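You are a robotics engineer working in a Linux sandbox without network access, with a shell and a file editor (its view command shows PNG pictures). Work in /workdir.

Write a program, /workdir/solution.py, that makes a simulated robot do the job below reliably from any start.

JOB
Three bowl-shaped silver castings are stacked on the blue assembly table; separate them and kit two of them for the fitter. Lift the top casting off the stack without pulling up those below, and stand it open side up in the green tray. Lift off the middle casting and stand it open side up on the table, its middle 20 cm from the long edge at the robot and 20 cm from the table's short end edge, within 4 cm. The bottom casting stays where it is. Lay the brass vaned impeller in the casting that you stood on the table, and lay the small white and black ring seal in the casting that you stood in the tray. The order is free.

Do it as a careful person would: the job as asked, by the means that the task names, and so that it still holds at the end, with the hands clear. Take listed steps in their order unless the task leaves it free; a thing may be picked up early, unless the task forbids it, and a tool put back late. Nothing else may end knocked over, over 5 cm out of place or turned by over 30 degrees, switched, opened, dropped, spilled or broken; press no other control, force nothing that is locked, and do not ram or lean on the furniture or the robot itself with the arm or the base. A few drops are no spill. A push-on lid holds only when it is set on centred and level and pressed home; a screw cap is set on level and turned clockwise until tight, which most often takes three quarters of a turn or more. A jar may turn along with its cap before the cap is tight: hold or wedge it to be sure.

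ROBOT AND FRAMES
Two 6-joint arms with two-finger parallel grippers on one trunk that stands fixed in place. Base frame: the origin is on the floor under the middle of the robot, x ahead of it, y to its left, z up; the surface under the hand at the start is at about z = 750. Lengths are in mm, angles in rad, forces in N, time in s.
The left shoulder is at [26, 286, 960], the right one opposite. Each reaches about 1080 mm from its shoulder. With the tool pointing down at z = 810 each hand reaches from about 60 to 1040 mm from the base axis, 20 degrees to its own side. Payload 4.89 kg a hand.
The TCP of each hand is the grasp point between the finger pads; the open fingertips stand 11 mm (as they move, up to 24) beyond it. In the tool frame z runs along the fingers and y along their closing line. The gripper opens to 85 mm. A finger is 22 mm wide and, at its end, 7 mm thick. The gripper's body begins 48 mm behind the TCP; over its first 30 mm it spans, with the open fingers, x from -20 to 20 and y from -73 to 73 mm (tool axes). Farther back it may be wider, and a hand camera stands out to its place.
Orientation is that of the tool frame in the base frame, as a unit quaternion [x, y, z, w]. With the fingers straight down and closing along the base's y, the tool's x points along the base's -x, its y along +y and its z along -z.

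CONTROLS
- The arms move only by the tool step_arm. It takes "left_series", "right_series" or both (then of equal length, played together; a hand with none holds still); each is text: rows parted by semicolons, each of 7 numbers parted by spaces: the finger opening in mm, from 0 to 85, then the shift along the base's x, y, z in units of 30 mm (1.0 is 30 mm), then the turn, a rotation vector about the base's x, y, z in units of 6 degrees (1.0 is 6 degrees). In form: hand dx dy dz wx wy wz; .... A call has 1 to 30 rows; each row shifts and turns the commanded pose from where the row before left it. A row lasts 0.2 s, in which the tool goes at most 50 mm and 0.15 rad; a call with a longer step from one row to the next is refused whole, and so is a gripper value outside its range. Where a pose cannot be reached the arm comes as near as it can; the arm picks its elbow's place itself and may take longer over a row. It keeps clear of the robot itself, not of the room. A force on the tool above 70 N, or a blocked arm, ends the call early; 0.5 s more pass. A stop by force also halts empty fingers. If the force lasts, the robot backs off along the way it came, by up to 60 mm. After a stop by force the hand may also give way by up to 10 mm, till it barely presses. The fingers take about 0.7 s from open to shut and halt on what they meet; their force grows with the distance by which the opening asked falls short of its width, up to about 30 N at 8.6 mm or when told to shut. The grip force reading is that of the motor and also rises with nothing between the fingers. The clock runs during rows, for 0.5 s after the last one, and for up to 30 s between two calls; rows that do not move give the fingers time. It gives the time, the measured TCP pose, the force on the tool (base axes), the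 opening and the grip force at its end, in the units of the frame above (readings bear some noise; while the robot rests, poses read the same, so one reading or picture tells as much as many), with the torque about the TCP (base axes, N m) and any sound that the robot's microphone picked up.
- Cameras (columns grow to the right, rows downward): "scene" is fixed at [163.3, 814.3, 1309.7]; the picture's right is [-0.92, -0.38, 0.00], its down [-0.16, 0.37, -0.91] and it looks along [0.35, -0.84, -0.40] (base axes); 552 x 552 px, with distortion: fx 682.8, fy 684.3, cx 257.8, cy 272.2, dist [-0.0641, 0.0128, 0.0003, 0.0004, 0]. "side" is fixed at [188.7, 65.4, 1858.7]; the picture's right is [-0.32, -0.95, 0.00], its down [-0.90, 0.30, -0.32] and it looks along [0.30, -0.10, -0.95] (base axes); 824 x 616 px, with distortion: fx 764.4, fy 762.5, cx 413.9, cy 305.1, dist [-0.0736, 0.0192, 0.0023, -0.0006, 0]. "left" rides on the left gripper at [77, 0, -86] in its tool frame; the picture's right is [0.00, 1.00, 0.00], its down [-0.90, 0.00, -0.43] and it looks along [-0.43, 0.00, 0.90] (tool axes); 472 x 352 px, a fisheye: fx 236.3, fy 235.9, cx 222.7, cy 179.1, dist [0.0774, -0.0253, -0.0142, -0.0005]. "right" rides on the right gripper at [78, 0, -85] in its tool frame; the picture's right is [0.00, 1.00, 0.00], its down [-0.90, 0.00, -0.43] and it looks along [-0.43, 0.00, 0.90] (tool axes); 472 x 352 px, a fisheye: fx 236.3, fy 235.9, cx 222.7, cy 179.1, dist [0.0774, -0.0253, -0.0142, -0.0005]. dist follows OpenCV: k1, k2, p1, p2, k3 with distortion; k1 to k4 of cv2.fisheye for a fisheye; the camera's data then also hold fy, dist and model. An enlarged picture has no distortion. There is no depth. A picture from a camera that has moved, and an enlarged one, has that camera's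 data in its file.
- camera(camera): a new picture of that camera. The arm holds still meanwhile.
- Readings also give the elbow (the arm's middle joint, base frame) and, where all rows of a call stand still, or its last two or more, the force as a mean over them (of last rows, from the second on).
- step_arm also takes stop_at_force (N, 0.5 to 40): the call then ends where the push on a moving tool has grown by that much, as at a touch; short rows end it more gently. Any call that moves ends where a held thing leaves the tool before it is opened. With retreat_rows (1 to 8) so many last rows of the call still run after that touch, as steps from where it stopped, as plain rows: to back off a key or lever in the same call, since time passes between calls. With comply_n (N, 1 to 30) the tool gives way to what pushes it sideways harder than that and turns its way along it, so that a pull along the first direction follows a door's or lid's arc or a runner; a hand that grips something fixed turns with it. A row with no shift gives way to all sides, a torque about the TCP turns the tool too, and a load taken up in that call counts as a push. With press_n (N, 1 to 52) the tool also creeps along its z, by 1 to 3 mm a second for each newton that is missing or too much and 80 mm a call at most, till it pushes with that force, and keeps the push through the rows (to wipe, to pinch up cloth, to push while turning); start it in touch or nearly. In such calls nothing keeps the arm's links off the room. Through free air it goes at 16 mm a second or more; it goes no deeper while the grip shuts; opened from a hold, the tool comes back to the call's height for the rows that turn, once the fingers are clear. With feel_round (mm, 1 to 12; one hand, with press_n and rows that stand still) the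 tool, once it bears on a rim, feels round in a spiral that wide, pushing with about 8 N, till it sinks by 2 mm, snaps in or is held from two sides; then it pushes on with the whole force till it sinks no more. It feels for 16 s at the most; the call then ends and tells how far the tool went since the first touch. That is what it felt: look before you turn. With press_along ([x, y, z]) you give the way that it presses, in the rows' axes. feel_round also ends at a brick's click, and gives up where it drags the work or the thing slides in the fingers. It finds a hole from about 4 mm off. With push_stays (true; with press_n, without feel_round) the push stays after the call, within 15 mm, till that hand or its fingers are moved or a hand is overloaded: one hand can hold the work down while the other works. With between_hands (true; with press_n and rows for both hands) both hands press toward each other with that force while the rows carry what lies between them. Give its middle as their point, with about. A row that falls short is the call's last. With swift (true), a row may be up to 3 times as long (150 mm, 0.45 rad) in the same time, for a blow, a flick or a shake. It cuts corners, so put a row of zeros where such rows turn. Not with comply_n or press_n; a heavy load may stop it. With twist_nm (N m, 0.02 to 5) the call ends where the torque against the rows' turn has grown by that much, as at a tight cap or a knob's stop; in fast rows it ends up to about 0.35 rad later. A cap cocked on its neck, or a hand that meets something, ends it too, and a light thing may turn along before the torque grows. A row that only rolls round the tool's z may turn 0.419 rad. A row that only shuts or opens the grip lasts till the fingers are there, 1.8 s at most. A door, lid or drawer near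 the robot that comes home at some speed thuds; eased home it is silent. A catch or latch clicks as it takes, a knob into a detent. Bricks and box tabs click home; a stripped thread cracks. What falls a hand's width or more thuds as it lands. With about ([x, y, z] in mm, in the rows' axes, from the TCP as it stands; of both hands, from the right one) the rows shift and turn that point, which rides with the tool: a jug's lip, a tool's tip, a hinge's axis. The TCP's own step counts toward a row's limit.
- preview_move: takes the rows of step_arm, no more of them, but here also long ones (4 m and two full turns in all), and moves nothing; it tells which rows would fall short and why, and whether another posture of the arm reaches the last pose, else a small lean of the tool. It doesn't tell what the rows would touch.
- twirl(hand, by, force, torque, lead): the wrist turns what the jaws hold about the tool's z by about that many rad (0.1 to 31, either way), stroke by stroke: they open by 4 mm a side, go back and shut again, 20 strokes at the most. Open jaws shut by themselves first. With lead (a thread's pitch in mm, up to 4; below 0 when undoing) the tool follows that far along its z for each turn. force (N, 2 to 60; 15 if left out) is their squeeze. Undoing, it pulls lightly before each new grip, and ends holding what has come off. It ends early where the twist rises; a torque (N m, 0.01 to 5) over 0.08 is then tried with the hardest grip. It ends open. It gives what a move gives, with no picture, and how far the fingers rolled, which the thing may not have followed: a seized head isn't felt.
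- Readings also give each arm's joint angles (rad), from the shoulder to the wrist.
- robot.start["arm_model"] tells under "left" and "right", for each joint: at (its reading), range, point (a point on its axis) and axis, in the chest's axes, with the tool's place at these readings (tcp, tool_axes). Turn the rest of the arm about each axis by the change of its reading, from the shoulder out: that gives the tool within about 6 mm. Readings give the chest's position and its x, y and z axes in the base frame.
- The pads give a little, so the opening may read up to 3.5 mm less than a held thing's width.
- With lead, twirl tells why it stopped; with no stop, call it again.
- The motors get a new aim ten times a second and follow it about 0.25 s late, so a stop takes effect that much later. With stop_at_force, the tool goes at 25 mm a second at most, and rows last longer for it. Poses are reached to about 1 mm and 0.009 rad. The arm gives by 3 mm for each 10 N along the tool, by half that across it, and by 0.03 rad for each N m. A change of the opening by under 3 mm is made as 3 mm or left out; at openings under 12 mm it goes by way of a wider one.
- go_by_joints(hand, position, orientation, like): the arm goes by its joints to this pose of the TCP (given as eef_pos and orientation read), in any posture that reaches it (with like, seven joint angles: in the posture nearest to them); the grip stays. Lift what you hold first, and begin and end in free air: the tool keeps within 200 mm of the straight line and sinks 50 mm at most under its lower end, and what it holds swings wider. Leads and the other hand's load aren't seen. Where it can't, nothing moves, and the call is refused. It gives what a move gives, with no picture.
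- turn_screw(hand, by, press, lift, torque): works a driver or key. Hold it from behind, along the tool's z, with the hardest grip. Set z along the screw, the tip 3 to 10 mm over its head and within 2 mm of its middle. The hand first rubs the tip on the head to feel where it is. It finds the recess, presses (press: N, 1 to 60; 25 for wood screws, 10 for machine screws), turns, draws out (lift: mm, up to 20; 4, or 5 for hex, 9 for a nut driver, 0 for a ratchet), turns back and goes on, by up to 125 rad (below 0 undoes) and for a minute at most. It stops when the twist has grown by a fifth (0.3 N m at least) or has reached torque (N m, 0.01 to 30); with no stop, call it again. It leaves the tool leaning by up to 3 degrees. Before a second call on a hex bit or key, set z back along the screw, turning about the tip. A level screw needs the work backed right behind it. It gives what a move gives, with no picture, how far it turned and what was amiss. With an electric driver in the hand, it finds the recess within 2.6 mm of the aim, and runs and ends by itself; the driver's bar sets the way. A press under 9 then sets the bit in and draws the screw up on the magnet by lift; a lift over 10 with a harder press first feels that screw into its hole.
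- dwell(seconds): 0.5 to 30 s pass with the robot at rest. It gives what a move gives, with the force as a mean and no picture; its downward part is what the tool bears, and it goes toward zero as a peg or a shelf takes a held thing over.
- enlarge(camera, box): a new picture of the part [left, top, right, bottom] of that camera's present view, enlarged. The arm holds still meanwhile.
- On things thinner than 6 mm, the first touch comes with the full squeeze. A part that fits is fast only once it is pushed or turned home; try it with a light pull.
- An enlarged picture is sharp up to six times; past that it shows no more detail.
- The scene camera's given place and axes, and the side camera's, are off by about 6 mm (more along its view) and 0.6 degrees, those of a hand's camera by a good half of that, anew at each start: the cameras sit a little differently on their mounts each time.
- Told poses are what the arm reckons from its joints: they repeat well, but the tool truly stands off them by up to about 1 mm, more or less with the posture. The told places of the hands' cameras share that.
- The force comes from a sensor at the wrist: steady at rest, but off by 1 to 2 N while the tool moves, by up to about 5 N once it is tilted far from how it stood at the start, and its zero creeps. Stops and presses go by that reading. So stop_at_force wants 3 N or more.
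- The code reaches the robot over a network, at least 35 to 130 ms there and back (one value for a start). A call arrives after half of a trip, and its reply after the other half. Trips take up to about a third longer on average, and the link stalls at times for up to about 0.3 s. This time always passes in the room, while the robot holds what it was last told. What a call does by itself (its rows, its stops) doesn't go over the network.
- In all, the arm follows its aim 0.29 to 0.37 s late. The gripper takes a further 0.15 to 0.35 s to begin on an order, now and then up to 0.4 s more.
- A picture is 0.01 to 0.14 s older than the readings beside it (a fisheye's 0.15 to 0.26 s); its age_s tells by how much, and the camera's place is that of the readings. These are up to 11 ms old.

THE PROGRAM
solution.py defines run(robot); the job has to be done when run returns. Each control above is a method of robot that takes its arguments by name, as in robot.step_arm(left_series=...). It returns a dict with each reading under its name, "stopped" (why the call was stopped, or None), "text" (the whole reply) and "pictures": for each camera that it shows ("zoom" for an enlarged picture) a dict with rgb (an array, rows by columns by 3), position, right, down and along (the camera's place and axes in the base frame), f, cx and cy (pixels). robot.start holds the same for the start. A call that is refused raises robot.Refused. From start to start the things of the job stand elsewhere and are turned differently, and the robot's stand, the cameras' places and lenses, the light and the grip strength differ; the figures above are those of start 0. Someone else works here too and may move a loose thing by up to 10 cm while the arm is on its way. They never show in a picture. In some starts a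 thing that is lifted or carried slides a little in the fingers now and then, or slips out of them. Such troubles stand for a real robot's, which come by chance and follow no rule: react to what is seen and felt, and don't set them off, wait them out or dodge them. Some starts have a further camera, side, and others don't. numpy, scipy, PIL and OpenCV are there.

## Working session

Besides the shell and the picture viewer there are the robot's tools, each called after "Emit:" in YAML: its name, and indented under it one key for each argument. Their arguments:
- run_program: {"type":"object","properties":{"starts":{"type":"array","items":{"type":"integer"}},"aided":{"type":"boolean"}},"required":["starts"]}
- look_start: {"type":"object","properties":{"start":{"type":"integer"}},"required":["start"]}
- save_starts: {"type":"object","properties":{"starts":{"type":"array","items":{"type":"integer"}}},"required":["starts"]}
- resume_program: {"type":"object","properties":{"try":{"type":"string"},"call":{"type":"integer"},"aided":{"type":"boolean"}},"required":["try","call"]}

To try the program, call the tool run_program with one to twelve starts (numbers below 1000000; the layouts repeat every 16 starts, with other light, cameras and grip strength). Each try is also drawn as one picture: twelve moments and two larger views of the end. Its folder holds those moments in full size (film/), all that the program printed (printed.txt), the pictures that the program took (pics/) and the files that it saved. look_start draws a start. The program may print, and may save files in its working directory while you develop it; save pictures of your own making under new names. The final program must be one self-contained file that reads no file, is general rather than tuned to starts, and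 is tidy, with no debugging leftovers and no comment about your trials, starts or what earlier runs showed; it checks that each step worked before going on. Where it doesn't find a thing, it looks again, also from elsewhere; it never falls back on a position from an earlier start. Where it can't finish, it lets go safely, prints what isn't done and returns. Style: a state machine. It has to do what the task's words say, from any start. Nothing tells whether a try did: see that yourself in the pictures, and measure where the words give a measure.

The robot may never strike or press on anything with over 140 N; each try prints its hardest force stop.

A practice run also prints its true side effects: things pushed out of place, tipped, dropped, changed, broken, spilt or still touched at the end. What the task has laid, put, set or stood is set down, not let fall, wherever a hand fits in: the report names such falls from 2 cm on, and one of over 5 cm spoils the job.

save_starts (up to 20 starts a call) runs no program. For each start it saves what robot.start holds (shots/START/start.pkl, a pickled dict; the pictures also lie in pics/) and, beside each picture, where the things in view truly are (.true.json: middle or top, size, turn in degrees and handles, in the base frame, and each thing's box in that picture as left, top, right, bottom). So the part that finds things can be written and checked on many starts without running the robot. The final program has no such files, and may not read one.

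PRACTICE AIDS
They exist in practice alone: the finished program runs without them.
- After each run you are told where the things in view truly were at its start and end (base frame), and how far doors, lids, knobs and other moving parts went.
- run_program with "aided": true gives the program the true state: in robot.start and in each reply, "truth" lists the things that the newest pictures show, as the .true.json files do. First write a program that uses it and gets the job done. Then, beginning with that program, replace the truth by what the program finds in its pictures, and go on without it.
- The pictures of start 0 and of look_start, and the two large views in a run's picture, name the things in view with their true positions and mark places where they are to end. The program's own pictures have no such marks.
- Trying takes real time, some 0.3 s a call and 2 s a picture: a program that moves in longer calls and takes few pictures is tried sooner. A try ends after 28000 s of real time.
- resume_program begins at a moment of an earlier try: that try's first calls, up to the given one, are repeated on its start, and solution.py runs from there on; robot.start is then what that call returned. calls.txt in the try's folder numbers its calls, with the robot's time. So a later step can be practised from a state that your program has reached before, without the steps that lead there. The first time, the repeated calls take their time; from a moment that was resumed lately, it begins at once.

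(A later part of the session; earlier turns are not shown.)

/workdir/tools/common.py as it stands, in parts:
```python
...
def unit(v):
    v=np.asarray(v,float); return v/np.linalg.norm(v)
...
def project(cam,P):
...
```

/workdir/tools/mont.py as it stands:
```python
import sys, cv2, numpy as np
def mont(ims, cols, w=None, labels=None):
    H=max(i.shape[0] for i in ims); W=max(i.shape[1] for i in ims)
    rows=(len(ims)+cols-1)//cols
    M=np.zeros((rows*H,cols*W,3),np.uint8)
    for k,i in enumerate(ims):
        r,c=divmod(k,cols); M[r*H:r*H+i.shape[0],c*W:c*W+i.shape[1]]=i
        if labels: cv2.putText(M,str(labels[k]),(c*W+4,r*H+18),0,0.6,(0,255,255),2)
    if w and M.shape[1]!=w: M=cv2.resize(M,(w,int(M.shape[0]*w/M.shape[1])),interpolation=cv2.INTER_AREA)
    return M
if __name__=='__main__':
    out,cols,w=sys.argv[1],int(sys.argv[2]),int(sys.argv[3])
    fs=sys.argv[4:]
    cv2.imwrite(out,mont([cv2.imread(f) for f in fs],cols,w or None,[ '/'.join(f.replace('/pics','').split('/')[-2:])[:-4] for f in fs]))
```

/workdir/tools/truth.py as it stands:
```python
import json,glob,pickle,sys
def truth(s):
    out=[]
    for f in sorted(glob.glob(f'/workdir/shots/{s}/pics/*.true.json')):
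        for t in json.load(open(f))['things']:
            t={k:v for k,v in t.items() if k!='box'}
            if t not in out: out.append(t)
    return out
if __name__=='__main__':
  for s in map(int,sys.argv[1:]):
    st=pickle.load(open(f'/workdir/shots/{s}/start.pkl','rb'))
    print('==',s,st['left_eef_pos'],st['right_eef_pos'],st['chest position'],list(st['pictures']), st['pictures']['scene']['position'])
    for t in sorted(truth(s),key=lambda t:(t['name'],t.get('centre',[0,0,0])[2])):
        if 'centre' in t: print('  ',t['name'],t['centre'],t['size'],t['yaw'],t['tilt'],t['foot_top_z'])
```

```bash
cd /workdir; sed -e 's/ x \[[^]]*\]//' -e 's/ None \[\].*//' -e 's/^left t //' -e 's/^right t //' -e 's/(\[522.0, -54.0, 841.0\], -90.0, 11),\?//' -e 's/(\[520.0, -50.0, 781.0\], -90.0, 0),\?//' -e 's/(\[363.0, -347.0, 758.0\], 146.0, 0)//' runs/003_start0/printed.txt | head -92 | cut -c1-200; cd runs/003_start0; python3 ../../tools/mont.py ../../v/a.png 4 1600 side1_zoom.png side_12_18_zoom.png side_20_5_zoom.png side_8_12_zoom.png held2_left.png h_16_12_left.png imp_0_zoom.png imp_30_zoom.png
```

```text
2.2 [ 524.4  -59.7 1015.6] z [ 0.17 -0.3  -0.94] F [0.3, 0.5, -0.6] T [-0.08, -0.01, 0.01] gap 50.5 0.0
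5.8 [537.  -79.8 950.3] z [ 0.17 -0.29 -0.94] F [0.4, 0.4, -0.3] T [-0.06, 0.0, 0.01] gap 50.5 0.0
7.9 [536.8 -79.5 950.5] z [ 0.17 -0.29 -0.94] F [-0.2, 1.8, 0.4] T [0.1, 0.12, -0.01] gap 17.7 29.9
   TRUTH [([517.0, -45.0, 897.0], -96.0, 37),   ]
9.5 [537.4 -81.  969.5] z [ 0.17 -0.3  -0.94] F [0.2, 0.2, -5.6] T [-0.18, -0.11, 0.0] gap 17.1 29.5
10.8 [ 537.6  -80.5 1010.6] z [ 0.17 -0.3  -0.94] F [0.5, -0.1, -5.0] T [-0.13, -0.06, 0.0] gap 17.1 29.1
   TRUTH [([519.0, -48.0, 956.0], -97.0, 40),   ]
16.3 [595.3 143.1 948.2] z [ 0.26  0.11 -0.96] F [-0.4, -0.8, -4.4] T [-0.02, 0.18, -0.01] gap 17.1 29.9
   TRUTH [([653.0, 167.0, 926.0], 172.0, 3),   ]
18.3 [594.  222.8 884.9] z [ 0.25  0.11 -0.96] F [0.2, -0.7, -4.2] T [-0.01, 0.28, 0.01] gap 17.1 29.5
19.6 [595.  222.7 824.3] z [ 0.26  0.1  -0.96] F [0.6, 0.1, -4.2] T [-0.12, 0.33, -0.01] gap 17.1 29.3
21.2 [595.7 223.1 810.3] z [ 0.26  0.1  -0.96] F [0.7, -0.6, -3.9] T [0.02, 0.26, 0.01] gap 17.1 29.7 stopped in row 1 (left hand): the force on the tool changed by as much as was asked; the commanded
   TRUTH [ ([654.0, 247.0, 788.0], 172.0, 3),  ]
23.2 [594.8 222.5 810.2] z [ 0.26  0.1  -0.96] F [0.4, -0.4, 0.4] T [0.06, 0.05, 0.02] gap 40.3 0.1
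   TRUTH [ ([655.0, 247.0, 785.0], 172.0, 0),  ]
24.8 [579.7 215.7 861.8] z [ 0.25  0.11 -0.96] F [0.3, -0.4, 0.4] T [0.07, 0.05, 0.0] gap 40.3 0.0
   TRUTH [ ([655.0, 247.0, 785.0], 172.0, 0),  ]
===== 16 12
25.8 [583.1 217.3 852.5] z [ 0.26  0.1  -0.96] F [-0.2, -0.4, 0.3] T [0.05, -0.03, 0.0] gap 40.3 0.1
27.3 [596.5 222.7 805. ] z [ 0.26  0.1  -0.96] F [0.7, -0.2, 0.7] T [0.02, 0.12, 0.0] gap 40.3 0.0
29.0 [596.  222.7 804.7] z [ 0.26  0.1  -0.96] F [0.6, -0.1, -0.1] T [0.05, -0.07, 0.01] gap 17.7 30.2
   TRUTH [ ([656.0, 247.0, 785.0], 172.0, 0),  ]
31.0 [596.3 222.5 894.1] z [ 0.25  0.1  -0.96] F [0.6, 0.0, -4.2] T [-0.1, 0.35, 0.01] gap 17.1 30.2
   TRUTH [([654.0, 246.0, 870.0], 172.0, 5),   ]
33.0 [595.6 222.2 823.6] z [ 0.26  0.1  -0.96] F [0.4, -0.4, -4.0] T [-0.05, 0.31, 0.01] gap 17.1 29.8
34.5 [595.8 222.9 812.2] z [ 0.26  0.1  -0.96] F [0.8, -0.3, -3.4] T [-0.06, 0.23, -0.01] gap 17.1 29.8 stopped in row 1 (left hand): the force on the tool changed by as much as was asked; the command
36.2 [595.7 222.9 812.3] z [ 0.26  0.1  -0.96] F [0.9, 0.0, -0.1] T [0.0, 0.1, 0.0] gap 40.3 0.1
37.7 [580.7 215.8 861.4] z [ 0.25  0.11 -0.96] F [0.2, 0.0, -0.7] T [0.01, 0.02, -0.03] gap 40.3 0.1
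   TRUTH [ ([656.0, 248.0, 785.0], 172.0, 0),  ]
===== 12 18
38.8 [587.8 220.1 847.3] z [ 0.2   0.08 -0.98] F [0.4, -0.5, 0.7] T [0.08, 0.07, 0.01] gap 40.3 0.0
40.3 [597.1 223.8 798.8] z [ 0.18  0.08 -0.98] F [0.5, -0.6, 0.7] T [0.1, 0.07, 0.01] gap 40.3 0.0
42.2 [597.3 223.8 799. ] z [ 0.19  0.09 -0.98] F [1.1, 0.0, 0.5] T [0.16, -0.23, 0.0] gap 18.3 29.2
   TRUTH [ ([656.0, 248.0, 785.0], 172.0, 0),  ]
44.5 [597.  224.  888.4] z [ 0.18  0.08 -0.98] F [0.5, -0.1, -4.3] T [-0.08, 0.3, -0.01] gap 17.7 30.1
   TRUTH [([653.0, 247.0, 867.0], 172.0, 6),   ]
46.5 [597.7 223.4 817.6] z [ 0.18  0.08 -0.98] F [-0.1, -0.2, -4.4] T [-0.09, 0.23, 0.0] gap 17.7 29.8
47.9 [598.2 223.5 810.9] z [ 0.19  0.08 -0.98] F [0.4, -0.3, -4.1] T [-0.05, 0.25, 0.0] gap 17.7 29.7 stopped in row 1 (left hand): the force on the tool changed by as much as was asked; the commanded
49.6 [598.  223.4 811.1] z [ 0.19  0.08 -0.98] F [0.2, 0.0, 0.3] T [0.0, 0.03, -0.01] gap 39.7 0.0
51.2 [585.2 219.6 857.4] z [ 0.2   0.07 -0.98] F [-0.2, -0.5, 0.1] T [0.07, -0.04, 0.0] gap 39.7 0.1
   TRUTH [ ([657.0, 248.0, 785.0], 173.0, 0),  ]
===== 20 5
52.4 [581.  216.7 858.8] z [ 0.31  0.13 -0.94] F [0.8, 0.0, -0.2] T [0.0, 0.07, -0.02] gap 39.7 0.1
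53.9 [596.  221.5 810.7] z [ 0.31  0.13 -0.94] F [0.4, -0.9, 0.5] T [0.11, 0.05, 0.03] gap 39.7 0.0
55.8 [596.2 221.6 810.8] z [ 0.32  0.14 -0.94] F [0.4, -0.6, 0.5] T [0.17, -0.18, 0.06] gap 17.1 30.0
   TRUTH [ ([657.0, 248.0, 785.0], 172.0, 0),  ]
58.0 [595.8 223.4 901.2] z [ 0.31  0.13 -0.94] F [0.4, -0.3, -4.3] T [-0.06, 0.3, 0.0] gap 16.8 29.6
   TRUTH [([654.0, 248.0, 869.0], 172.0, 6),   ]
60.0 [597.1 223.1 831. ] z [ 0.31  0.13 -0.94] F [0.4, -0.2, -4.1] T [-0.1, 0.3, 0.0] gap 16.8 30.3
61.5 [596.3 222.6 819.8] z [ 0.32  0.14 -0.94] F [0.1, -0.3, -3.1] T [-0.01, 0.12, -0.02] gap 16.8 30.2 stopped in row 1 (left hand): the force on the tool changed by as much as was asked; the command
63.2 [596.3 222.6 819.9] z [ 0.31  0.13 -0.94] F [0.3, -0.4, 0.0] T [0.05, 0.03, 0.01] gap 40.3 0.2
64.7 [576.8 215.4 867.3] z [ 0.32  0.12 -0.94] F [0.4, -0.2, 0.5] T [0.01, 0.06, -0.03] gap 40.3 0.1
   TRUTH [ ([659.0, 249.0, 785.0], 172.0, 0),  ]
===== 8 12
65.9 [593.  221.4 854.1] z [ 0.12  0.06 -0.99] F [0.3, -0.8, -0.3] T [0.11, 0.04, 0.02] gap 40.3 0.0
67.4 [598.6 223.9 803.7] z [ 0.13  0.05 -0.99] F [-0.1, 0.0, -0.2] T [0.0, -0.04, -0.01] gap 40.3 0.2
69.1 [598.7 224.1 803.9] z [ 0.14  0.05 -0.99] F [2.0, -0.3, 0.4] T [0.11, -0.01, 0.01] gap 18.8 30.2
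   TRUTH [ ([658.0, 249.0, 785.0], 172.0, 0),  ]
71.3 [597.7 224.3 893.8] z [ 0.12  0.05 -0.99] F [0.4, 0.1, -4.8] T [-0.11, 0.29, -0.01] gap 17.1 29.2
   TRUTH [([652.0, 247.0, 863.0], 172.0, 12),   ]
73.4 [599.2 224.4 824.7] z [ 0.14  0.05 -0.99] F [-0.3, -0.4, -3.1] T [0.01, 0.15, 0.02] gap 17.1 30.3
74.4 [599.7 224.4 824. ] z [ 0.13  0.05 -0.99] F [0.6, -0.2, -3.3] T [-0.02, 0.14, 0.01] gap 17.1 29.9 stopped in row 1 (left hand): the force on the tool changed by as much as was asked; the commande
76.3 [599.7 224.5 824. ] z [ 0.13  0.05 -0.99] F [0.3, 0.3, -0.2] T [-0.03, 0.02, -0.02] gap 40.3 0.1
77.6 [590.3 220.6 863.7] z [ 0.13  0.05 -0.99] F [0.6, -0.3, -0.1] T [0.06, 0.08, -0.01] gap 40.3 0.0
   TRUTH [ ([658.0, 249.0, 785.0], 172.0, 0),  ]
floor
80.4 [658.4 248.8 875.8] z [-0. -0. -1.] F [-0.7, -0.8, -0.1] T [0.13, -0.13, 0.0] gap 0.0 20.9
81.5 [658.1 248.2 805.5] z [-0. -0. -1.] F [0.3, -0.4, 0.3] T [0.07, 0.05, 0.01] gap 0.0 20.3
83.4 [657.5 249.  785.6] z [-0. -0. -1.] F [0.0, -0.6, 1.4] T [0.08, -0.03, 0.03] gap 0.0 19.8 stopped in row 1 (left hand): the force on the tool changed by as much as was asked; the commanded pose n
84.6 [657.8 249.2 846.1] z [-0.  0. -1.] F [-1.0, -0.9, -0.4] T [0.13, -0.11, -0.02] gap 60.0 0.0
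87.9 [658.4 249.2 788.7] z [-0.01  0.   -1.  ] F [-0.6, -1.1, 1.2] T [0.12, -0.05, 0.02] gap 60.0 0.0 stopped in row 3 (left hand): the force on the tool changed by as much as was asked; the commanded
89.0 [658.2 249.2 845.4] z [ 0.01 -0.   -1.  ] F [-0.2, -0.7, -0.1] T [0.12, -0.04, -0.01] gap 67.9 0.2
92.3 [658.5 249.  788.6] z [ 0. -0. -1.] F [-0.6, -0.7, 1.5] T [0.13, -0.04, 0.02] gap 67.9 0.1 stopped in row 2 (left hand): the force on the tool changed by as much as was asked; the commanded pose 
93.9 [657.1 248.6 915.8] z [-0.  0. -1.] F [-0.1, -0.2, -0.2] T [0.05, -0.02, -0.02] gap 67.9 0.0
   TRUTH [ ([658.0, 249.0, 785.0], 172.0, 0),  ]
impeller
96.5 [ 363.1 -346.9  838.9] z [-0.  0. -1.] F [0.6, -1.2, 0.8] T [0.17, 0.09, 0.01] gap 0.0 22.1
97.5 [ 362.3 -347.1  802.7] z [-0. -0. -1.] F [0.4, -0.6, -0.3] T [0.07, 0.06, 0.0] gap 0.0 22.8
99.0 [ 363.2 -346.6  789.6] z [-0. -0. -1.] F [-0.2, 0.0, 0.8] T [-0.02, -0.03, 0.01] gap 9.6 1.2 stopped in row 1 (right hand): the force on the tool passed its limit at 70 N (the readings are from a
99.9 [ 363.1 -347.1  802.5] z [ 0.  0. -1.] F [-0.1, -0.4, 0.0] T [0.05, -0.02, -0.01] gap 0.0 24.2
100.8 [ 362.7 -365.3  803.5] z [-0.  0. -1.] F [0.2, 0.4, 0.6] T [-0.05, 0.02, 0.0] gap 0.0 24.4
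102.4 [ 363.3 -365.6  789.3] z [-0. -0. -1.] F [0.6, -0.8, 1.8] T [0.1, 0.0, 0.0] gap 0.0 23.8 stopped in row 1 (right hand): the force on the tool changed by as much as was asked; the commanded pose 
103.3 [ 362.5 -364.6  802.7] z [ 0.  0. -1.] F [-0.5, 0.0, 0.0] T [-0.02, -0.08, 0.0] gap 0.0 24.0
104.8 [ 363.1 -346.6  789.7] z [-0.01  0.   -1.  ] F [0.3, -0.5, 0.4] T [0.06, 0.04, 0.0] gap 85.3 0.0
105.7 [ 363.4 -346.5  775.2] z [ 0. -0. -1.] F [0.5, 0.5, 0.8] T [-0.08, 0.07, 0.0] gap 85.3 0.1
107.6 [ 363.2 -346.7  775.4] z [ 0. -0. -1.] F [0.0, -0.6, -0.4] T [0.06, -0.02, 0.0] gap 59.7 29.6
   TRUTH [ ([658.0, 249.0, 785.0], 172.0, 0),  ([363.0, -347.0, 758.0], 145.0, 0)]
109.6 [ 363.2 -346.7  775.5] z [ 0. -0. -1.] F [0.1, -0.8, 0.0] T [0.1, 0.02, 0.01] gap 85.3 0.1
110.9 [ 363.2 -347.6  790. ] z [-0. -0. -1.] F [-0.6, -0.2, 0.4] T [0.02, -0.08, 0.0] gap 85.3 0.0
111.8 [ 363.1 -346.7  774.9] z [ 0.  0. -1.] F [-0.2, -0.7, 1.1] T [0.09, -0.02, 0.0] gap 85.3 0.2
114.3 [ 362.6 -346.9  774.9] z [ 0.01  0.   -1.  ] F [-0.2, -0.4, 0.6] T [0.07, -0.02, 0.02] gap 58.9 29.4
   TRUTH [ ([658.0, 249.0, 785.0], 172.0, 0),  ([363.0, -347.0, 758.0], 145.0, 0)]
```

View /workdir/v/a.png

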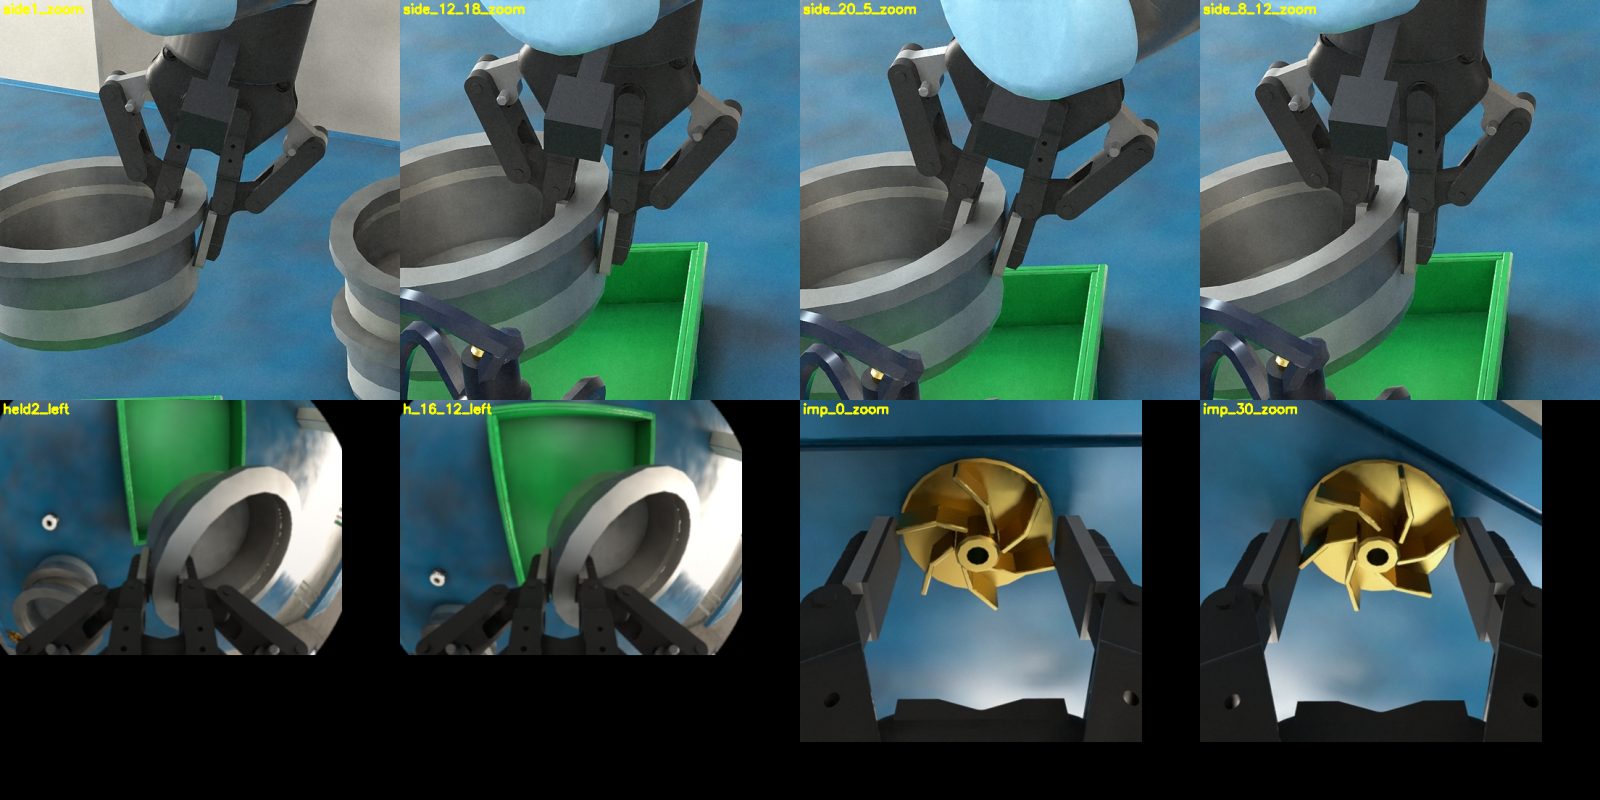

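Emit:
save_starts:
  starts: [16,17,18,19,20,21,22,23,24,25,26,27,28,29,30,31,32,33,34,35]

```text
shots/16: start.pkl, pics/000_scene.true.json, pics/000_right.true.json, pics/000_left.true.json, pics/000_side.true.json
shots/17: start.pkl, pics/000_scene.true.json, pics/000_right.true.json, pics/000_left.true.json, pics/000_side.true.json
shots/18: start.pkl, pics/000_scene.true.json, pics/000_right.true.json, pics/000_left.true.json, pics/000_side.true.json
shots/19: start.pkl, pics/000_scene.true.json, pics/000_right.true.json, pics/000_left.true.json, pics/000_side.true.json
shots/20: start.pkl, pics/000_scene.true.json, pics/000_right.true.json, pics/000_left.true.json, pics/000_side.true.json
shots/21: start.pkl, pics/000_scene.true.json, pics/000_right.true.json, pics/000_left.true.json, pics/000_side.true.json
shots/22: start.pkl, pics/000_scene.true.json, pics/000_right.true.json, pics/000_left.true.json, pics/000_side.true.json
shots/23: start.pkl, pics/000_scene.true.json, pics/000_right.true.json, pics/000_left.true.json, pics/000_side.true.json
shots/24: start.pkl, pics/000_scene.true.json, pics/000_right.true.json, pics/000_left.true.json, pics/000_side.true.json
shots/25: start.pkl, pics/000_scene.true.json, pics/000_right.true.json, pics/000_left.true.json, pics/000_side.true.json
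shots/26: start.pkl, pics/000_scene.true.json, pics/000_right.true.json, pics/000_left.true.json, pics/000_side.true.json
shots/27: start.pkl, pics/000_scene.true.json, pics/000_right.true.json, pics/000_left.true.json, pics/000_side.true.json
shots/28: start.pkl, pics/000_scene.true.json, pics/000_right.true.json, pics/000_left.true.json, pics/000_side.true.json
shots/29: start.pkl, pics/000_scene.true.json, pics/000_right.true.json, pics/000_left.true.json, pics/000_side.true.json
shots/30: start.pkl, pics/000_scene.true.json, pics/000_right.true.json, pics/000_left.true.json, pics/000_side.true.json
shots/31: start.pkl, pics/000_scene.true.json, pics/000_right.true.json, pics/000_left.true.json, pics/000_side.true.json
shots/32: start.pkl, pics/000_scene.true.json, pics/000_right.true.json, pics/000_left.true.json, pics/000_side.true.json
shots/33: start.pkl, pics/000_scene.true.json, pics/000_right.true.json, pics/000_left.true.json, pics/000_side.true.json
shots/34: start.pkl, pics/000_scene.true.json, pics/000_right.true.json, pics/000_left.true.json, pics/000_side.true.json
shots/35: start.pkl, pics/000_scene.true.json, pics/000_right.true.json, pics/000_left.true.json, pics/000_side.true.json
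```

Emit:
save_starts:
  starts: [36,37,38,39,40,41,42,43,44,45,46,47,48,49,50,51,52,53,54,55]

```text
shots/36: start.pkl, pics/000_scene.true.json, pics/000_right.true.json, pics/000_left.true.json, pics/000_side.true.json
shots/37: start.pkl, pics/000_scene.true.json, pics/000_right.true.json, pics/000_left.true.json, pics/000_side.true.json
shots/38: start.pkl, pics/000_scene.true.json, pics/000_right.true.json, pics/000_left.true.json, pics/000_side.true.json
shots/39: start.pkl, pics/000_scene.true.json, pics/000_right.true.json, pics/000_left.true.json, pics/000_side.true.json
shots/40: start.pkl, pics/000_scene.true.json, pics/000_right.true.json, pics/000_left.true.json, pics/000_side.true.json
shots/41: start.pkl, pics/000_scene.true.json, pics/000_right.true.json, pics/000_left.true.json, pics/000_side.true.json
shots/42: start.pkl, pics/000_scene.true.json, pics/000_right.true.json, pics/000_left.true.json, pics/000_side.true.json
shots/43: start.pkl, pics/000_scene.true.json, pics/000_right.true.json, pics/000_left.true.json, pics/000_side.true.json
shots/44: start.pkl, pics/000_scene.true.json, pics/000_right.true.json, pics/000_left.true.json, pics/000_side.true.json
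shots/45: start.pkl, pics/000_scene.true.json, pics/000_right.true.json, pics/000_left.true.json, pics/000_side.true.json
shots/46: start.pkl, pics/000_scene.true.json, pics/000_right.true.json, pics/000_left.true.json, pics/000_side.true.json
shots/47: start.pkl, pics/000_scene.true.json, pics/000_right.true.json, pics/000_left.true.json, pics/000_side.true.json
shots/48: start.pkl, pics/000_scene.true.json, pics/000_right.true.json, pics/000_left.true.json, pics/000_side.true.json
shots/49: start.pkl, pics/000_scene.true.json, pics/000_right.true.json, pics/000_left.true.json, pics/000_side.true.json
shots/50: start.pkl, pics/000_scene.true.json, pics/000_right.true.json, pics/000_left.true.json, pics/000_side.true.json
shots/51: start.pkl, pics/000_scene.true.json, pics/000_right.true.json, pics/000_left.true.json, pics/000_side.true.json
shots/52: start.pkl, pics/000_scene.true.json, pics/000_right.true.json, pics/000_left.true.json, pics/000_side.true.json
shots/53: start.pkl, pics/000_scene.true.json, pics/000_right.true.json, pics/000_left.true.json, pics/000_side.true.json
shots/54: start.pkl, pics/000_scene.true.json, pics/000_right.true.json, pics/000_left.true.json, pics/000_side.true.json
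shots/55: start.pkl, pics/000_scene.true.json, pics/000_right.true.json, pics/000_left.true.json, pics/000_side.true.json
```

```bash
cd /workdir; python3 tools/truth.py 16 17 32 48 | grep -v -e hank -e pump; python3 - <<'E'
import sys; sys.path.insert(0,'/workdir')
from tools.common import *
from tools.truth import truth
S={k:[] for k in ('table','flange','imp','tray','seal','sealhole','floor','glare')}
for s in range(56):
    st=pickle.load(open(f'shots/{s}/start.pkl','rb')); T=truth(s)
    g=lambda n:[np.array(t['centre']) for t in T if t['name']==n and 'centre' in t]
    top=max(g('volute casting'),key=lambda c:c[2]); a=unit([-.29,.51,.81])
    def col(c,P,r=1):
        cam=st['pictures'][c]; u=np.round(project(cam,P)).astype(int)
        if not(r<=u[0]<472-r and r<=u[1]<210): return None
        return np.median(cam['rgb'][u[1]-r:u[1]+r+1,u[0]-r:u[0]+r+1].reshape(-1,3),0)
    S['table'].append(col('right',[top[0]-100,top[1]-380,750]))
    S['floor'].append(col('right',[top[0]-100,top[1]-500,750]))
    S['glare'].append(col('right',[top[0]+30,top[1]-170,750]))
    S['flange'].append(col('left',top+31*a+67*unit(np.cross(a,[0,1,0]))))
    S['imp'].append(col('right',g('brass impeller')[0],7))
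    if g('finished tray'): S['tray'].append(col('left',g('finished tray')[0]-[0,0,16],5))
for k,v in S.items():
    v=np.array([x for x in v if x is not None])
    if not len(v): continue
    t=v.sum(1); q=lambda x:np.percentile(x,[0,10,50,90,100])
    print(k,len(v),'sum/3',q(t/3),'(B-R)',q((v[:,2]-v[:,0])/t),'G-max',q((v[:,1]-v[:,[0,2]].max(1))/t))
# shelf corner
def ray(cam,u):
    K=np.array([[cam['f'],0,cam['cx']],[0,cam['fy'],cam['cy']],[0,0,1]])
    n=cv2.undistortPoints(np.array([[u]],float),K,cam['dist'])[0,0]
    return unit(n[0]*cam['right']+n[1]*cam['down']+cam['along'])
for s,c,u,o in [(8,'side',(155,468),(520,0)),(13,'side',(507,517),(570,-50)),(15,'scene',(402,82),(520,0))]:
    cam=pickle.load(open(f'shots/{s}/start.pkl','rb'))['pictures'][c]; d=ray(cam,u)
    print(s,[cam['position']+d*(z-cam['position'][2])/d[2]-[*o,0] for z in (1300,1350)])
E
```

```text
== 16 [467.7, 79.5, 1170.0] [507.8, -238.1, 1145.1] [-0.1, -0.2, 960.0] ['scene', 'right', 'left', 'side'] [ -28.5  671.8 1359.2]
   brass impeller [363.0, -347.0, 758.0] [60.0, 60.0, 16.0] 146.0 0 [750.0, 765.0]
   shaft seal [476.0, 73.0, 759.0] [26.0, 26.0, 18.0] 120.0 0 [750.0, 768.0]
   volute casting [520.0, -50.0, 781.0] [150.0, 150.0, 62.0] -90.0 0 [750.0, 812.0]
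   volute casting [522.0, -54.0, 841.0] [150.0, 150.0, 62.0] -90.0 11 [791.0, 891.0]
   volute casting [517.0, -45.0, 897.0] [150.0, 150.0, 62.0] -96.0 36 [812.0, 983.0]
== 17 [495.0, 263.5, 1188.8] [567.1, -214.5, 1128.1] [0.0, 0.0, 959.9] ['scene', 'right', 'left', 'side'] [  373.2 -1188.9  1372.6]
   brass impeller [293.0, 4.0, 758.0] [60.0, 60.0, 16.0] 47.0 0 [750.0, 765.0]
   finished tray [584.0, 284.0, 770.0] [260.0, 200.0, 40.0] 83.0 0 [750.0, 790.0]
   shaft seal [364.0, 83.0, 759.0] [26.0, 26.0, 18.0] -17.0 0 [750.0, 768.0]
   volute casting [470.0, 0.0, 781.0] [150.0, 150.0, 62.0] -90.0 0 [750.0, 812.0]
   volute casting [472.0, -4.0, 841.0] [150.0, 150.0, 62.0] -90.0 11 [791.0, 891.0]
   volute casting [467.0, 5.0, 897.0] [150.0, 150.0, 62.0] -96.0 36 [812.0, 983.0]
== 32 [533.1, 172.7, 1175.2] [633.3, -365.8, 1084.3] [0.0, -0.1, 960.0] ['scene', 'right', 'left', 'side'] [ 106.3  767.1 1351.5]
   brass impeller [363.0, -347.0, 758.0] [60.0, 60.0, 16.0] 146.0 0 [750.0, 765.0]
   finished tray [654.0, 247.0, 770.0] [260.0, 200.0, 40.0] 116.0 0 [750.0, 790.0]
   shaft seal [476.0, 73.0, 759.0] [26.0, 26.0, 18.0] 120.0 0 [750.0, 768.0]
   volute casting [522.0, -54.0, 841.0] [150.0, 150.0, 62.0] -90.0 11 [791.0, 891.0]
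   volute casting [517.0, -45.0, 897.0] [150.0, 150.0, 62.0] -96.0 36 [812.0, 983.0]
== 48 [551.3, 103.1, 1093.6] [540.0, -280.9, 1095.2] [0.0, -0.1, 960.0] ['scene', 'right', 'left', 'side'] [  83.5  796.  1252.9]
   brass impeller [363.0, -347.0, 758.0] [60.0, 60.0, 16.0] 146.0 0 [750.0, 765.0]
   finished tray [654.0, 247.0, 770.0] [260.0, 200.0, 40.0] 116.0 0 [750.0, 790.0]
   shaft seal [476.0, 73.0, 759.0] [26.0, 26.0, 18.0] 120.0 0 [750.0, 768.0]
   volute casting [520.0, -50.0, 781.0] [150.0, 150.0, 62.0] -90.0 0 [750.0, 812.0]
   volute casting [522.0, -54.0, 841.0] [150.0, 150.0, 62.0] -90.0 11 [791.0, 891.0]
   volute casting [517.0, -45.0, 897.0] [150.0, 150.0, 62.0] -96.0 36 [812.0, 983.0]
table 53 sum/3 [ 55.67  60.8   74.    87.67 101.  ] (B-R) [0.26 0.3  0.33 0.38 0.39] G-max [-0.19 -0.17 -0.14 -0.12 -0.1 ]
flange 53 sum/3 [ 92.67 105.93 140.33 174.8  225.  ] (B-R) [-0.07 -0.03 -0.01  0.03  0.09] G-max [-0.05 -0.02 -0.01  0.    0.01]
imp 42 sum/3 [ 42.    52.1   70.33  87.93 128.  ] (B-R) [-0.37 -0.35 -0.31 -0.27 -0.19] G-max [-0.15 -0.12 -0.1  -0.08 -0.01]
tray 44 sum/3 [ 53.33  83.4  102.   132.07 178.33] (B-R) [0.04 0.07 0.1  0.13 0.14] G-max [0.09 0.13 0.22 0.25 0.29]
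floor 56 sum/3 [ 69.    88.83 110.83 128.67 151.  ] (B-R) [-0.08 -0.05 -0.03  0.02  0.05] G-max [-0.05 -0.03 -0.01  0.    0.01]
glare 56 sum/3 [ 73.    82.   110.   154.17 181.  ] (B-R) [0.07 0.13 0.2  0.34 0.38] G-max [-0.17 -0.14 -0.09 -0.06 -0.03]
8 [array([ 279.82,  255.39, 1300.  ]), array([ 257.38,  248.95, 1350.  ])]
13 [array([ 273.89,  255.95, 1300.  ]), array([ 280.2 ,  251.64, 1350.  ])]
15 [array([-674.16,  848.94, 1300.  ]), array([ 354.37,  219.91, 1350.  ])]
```

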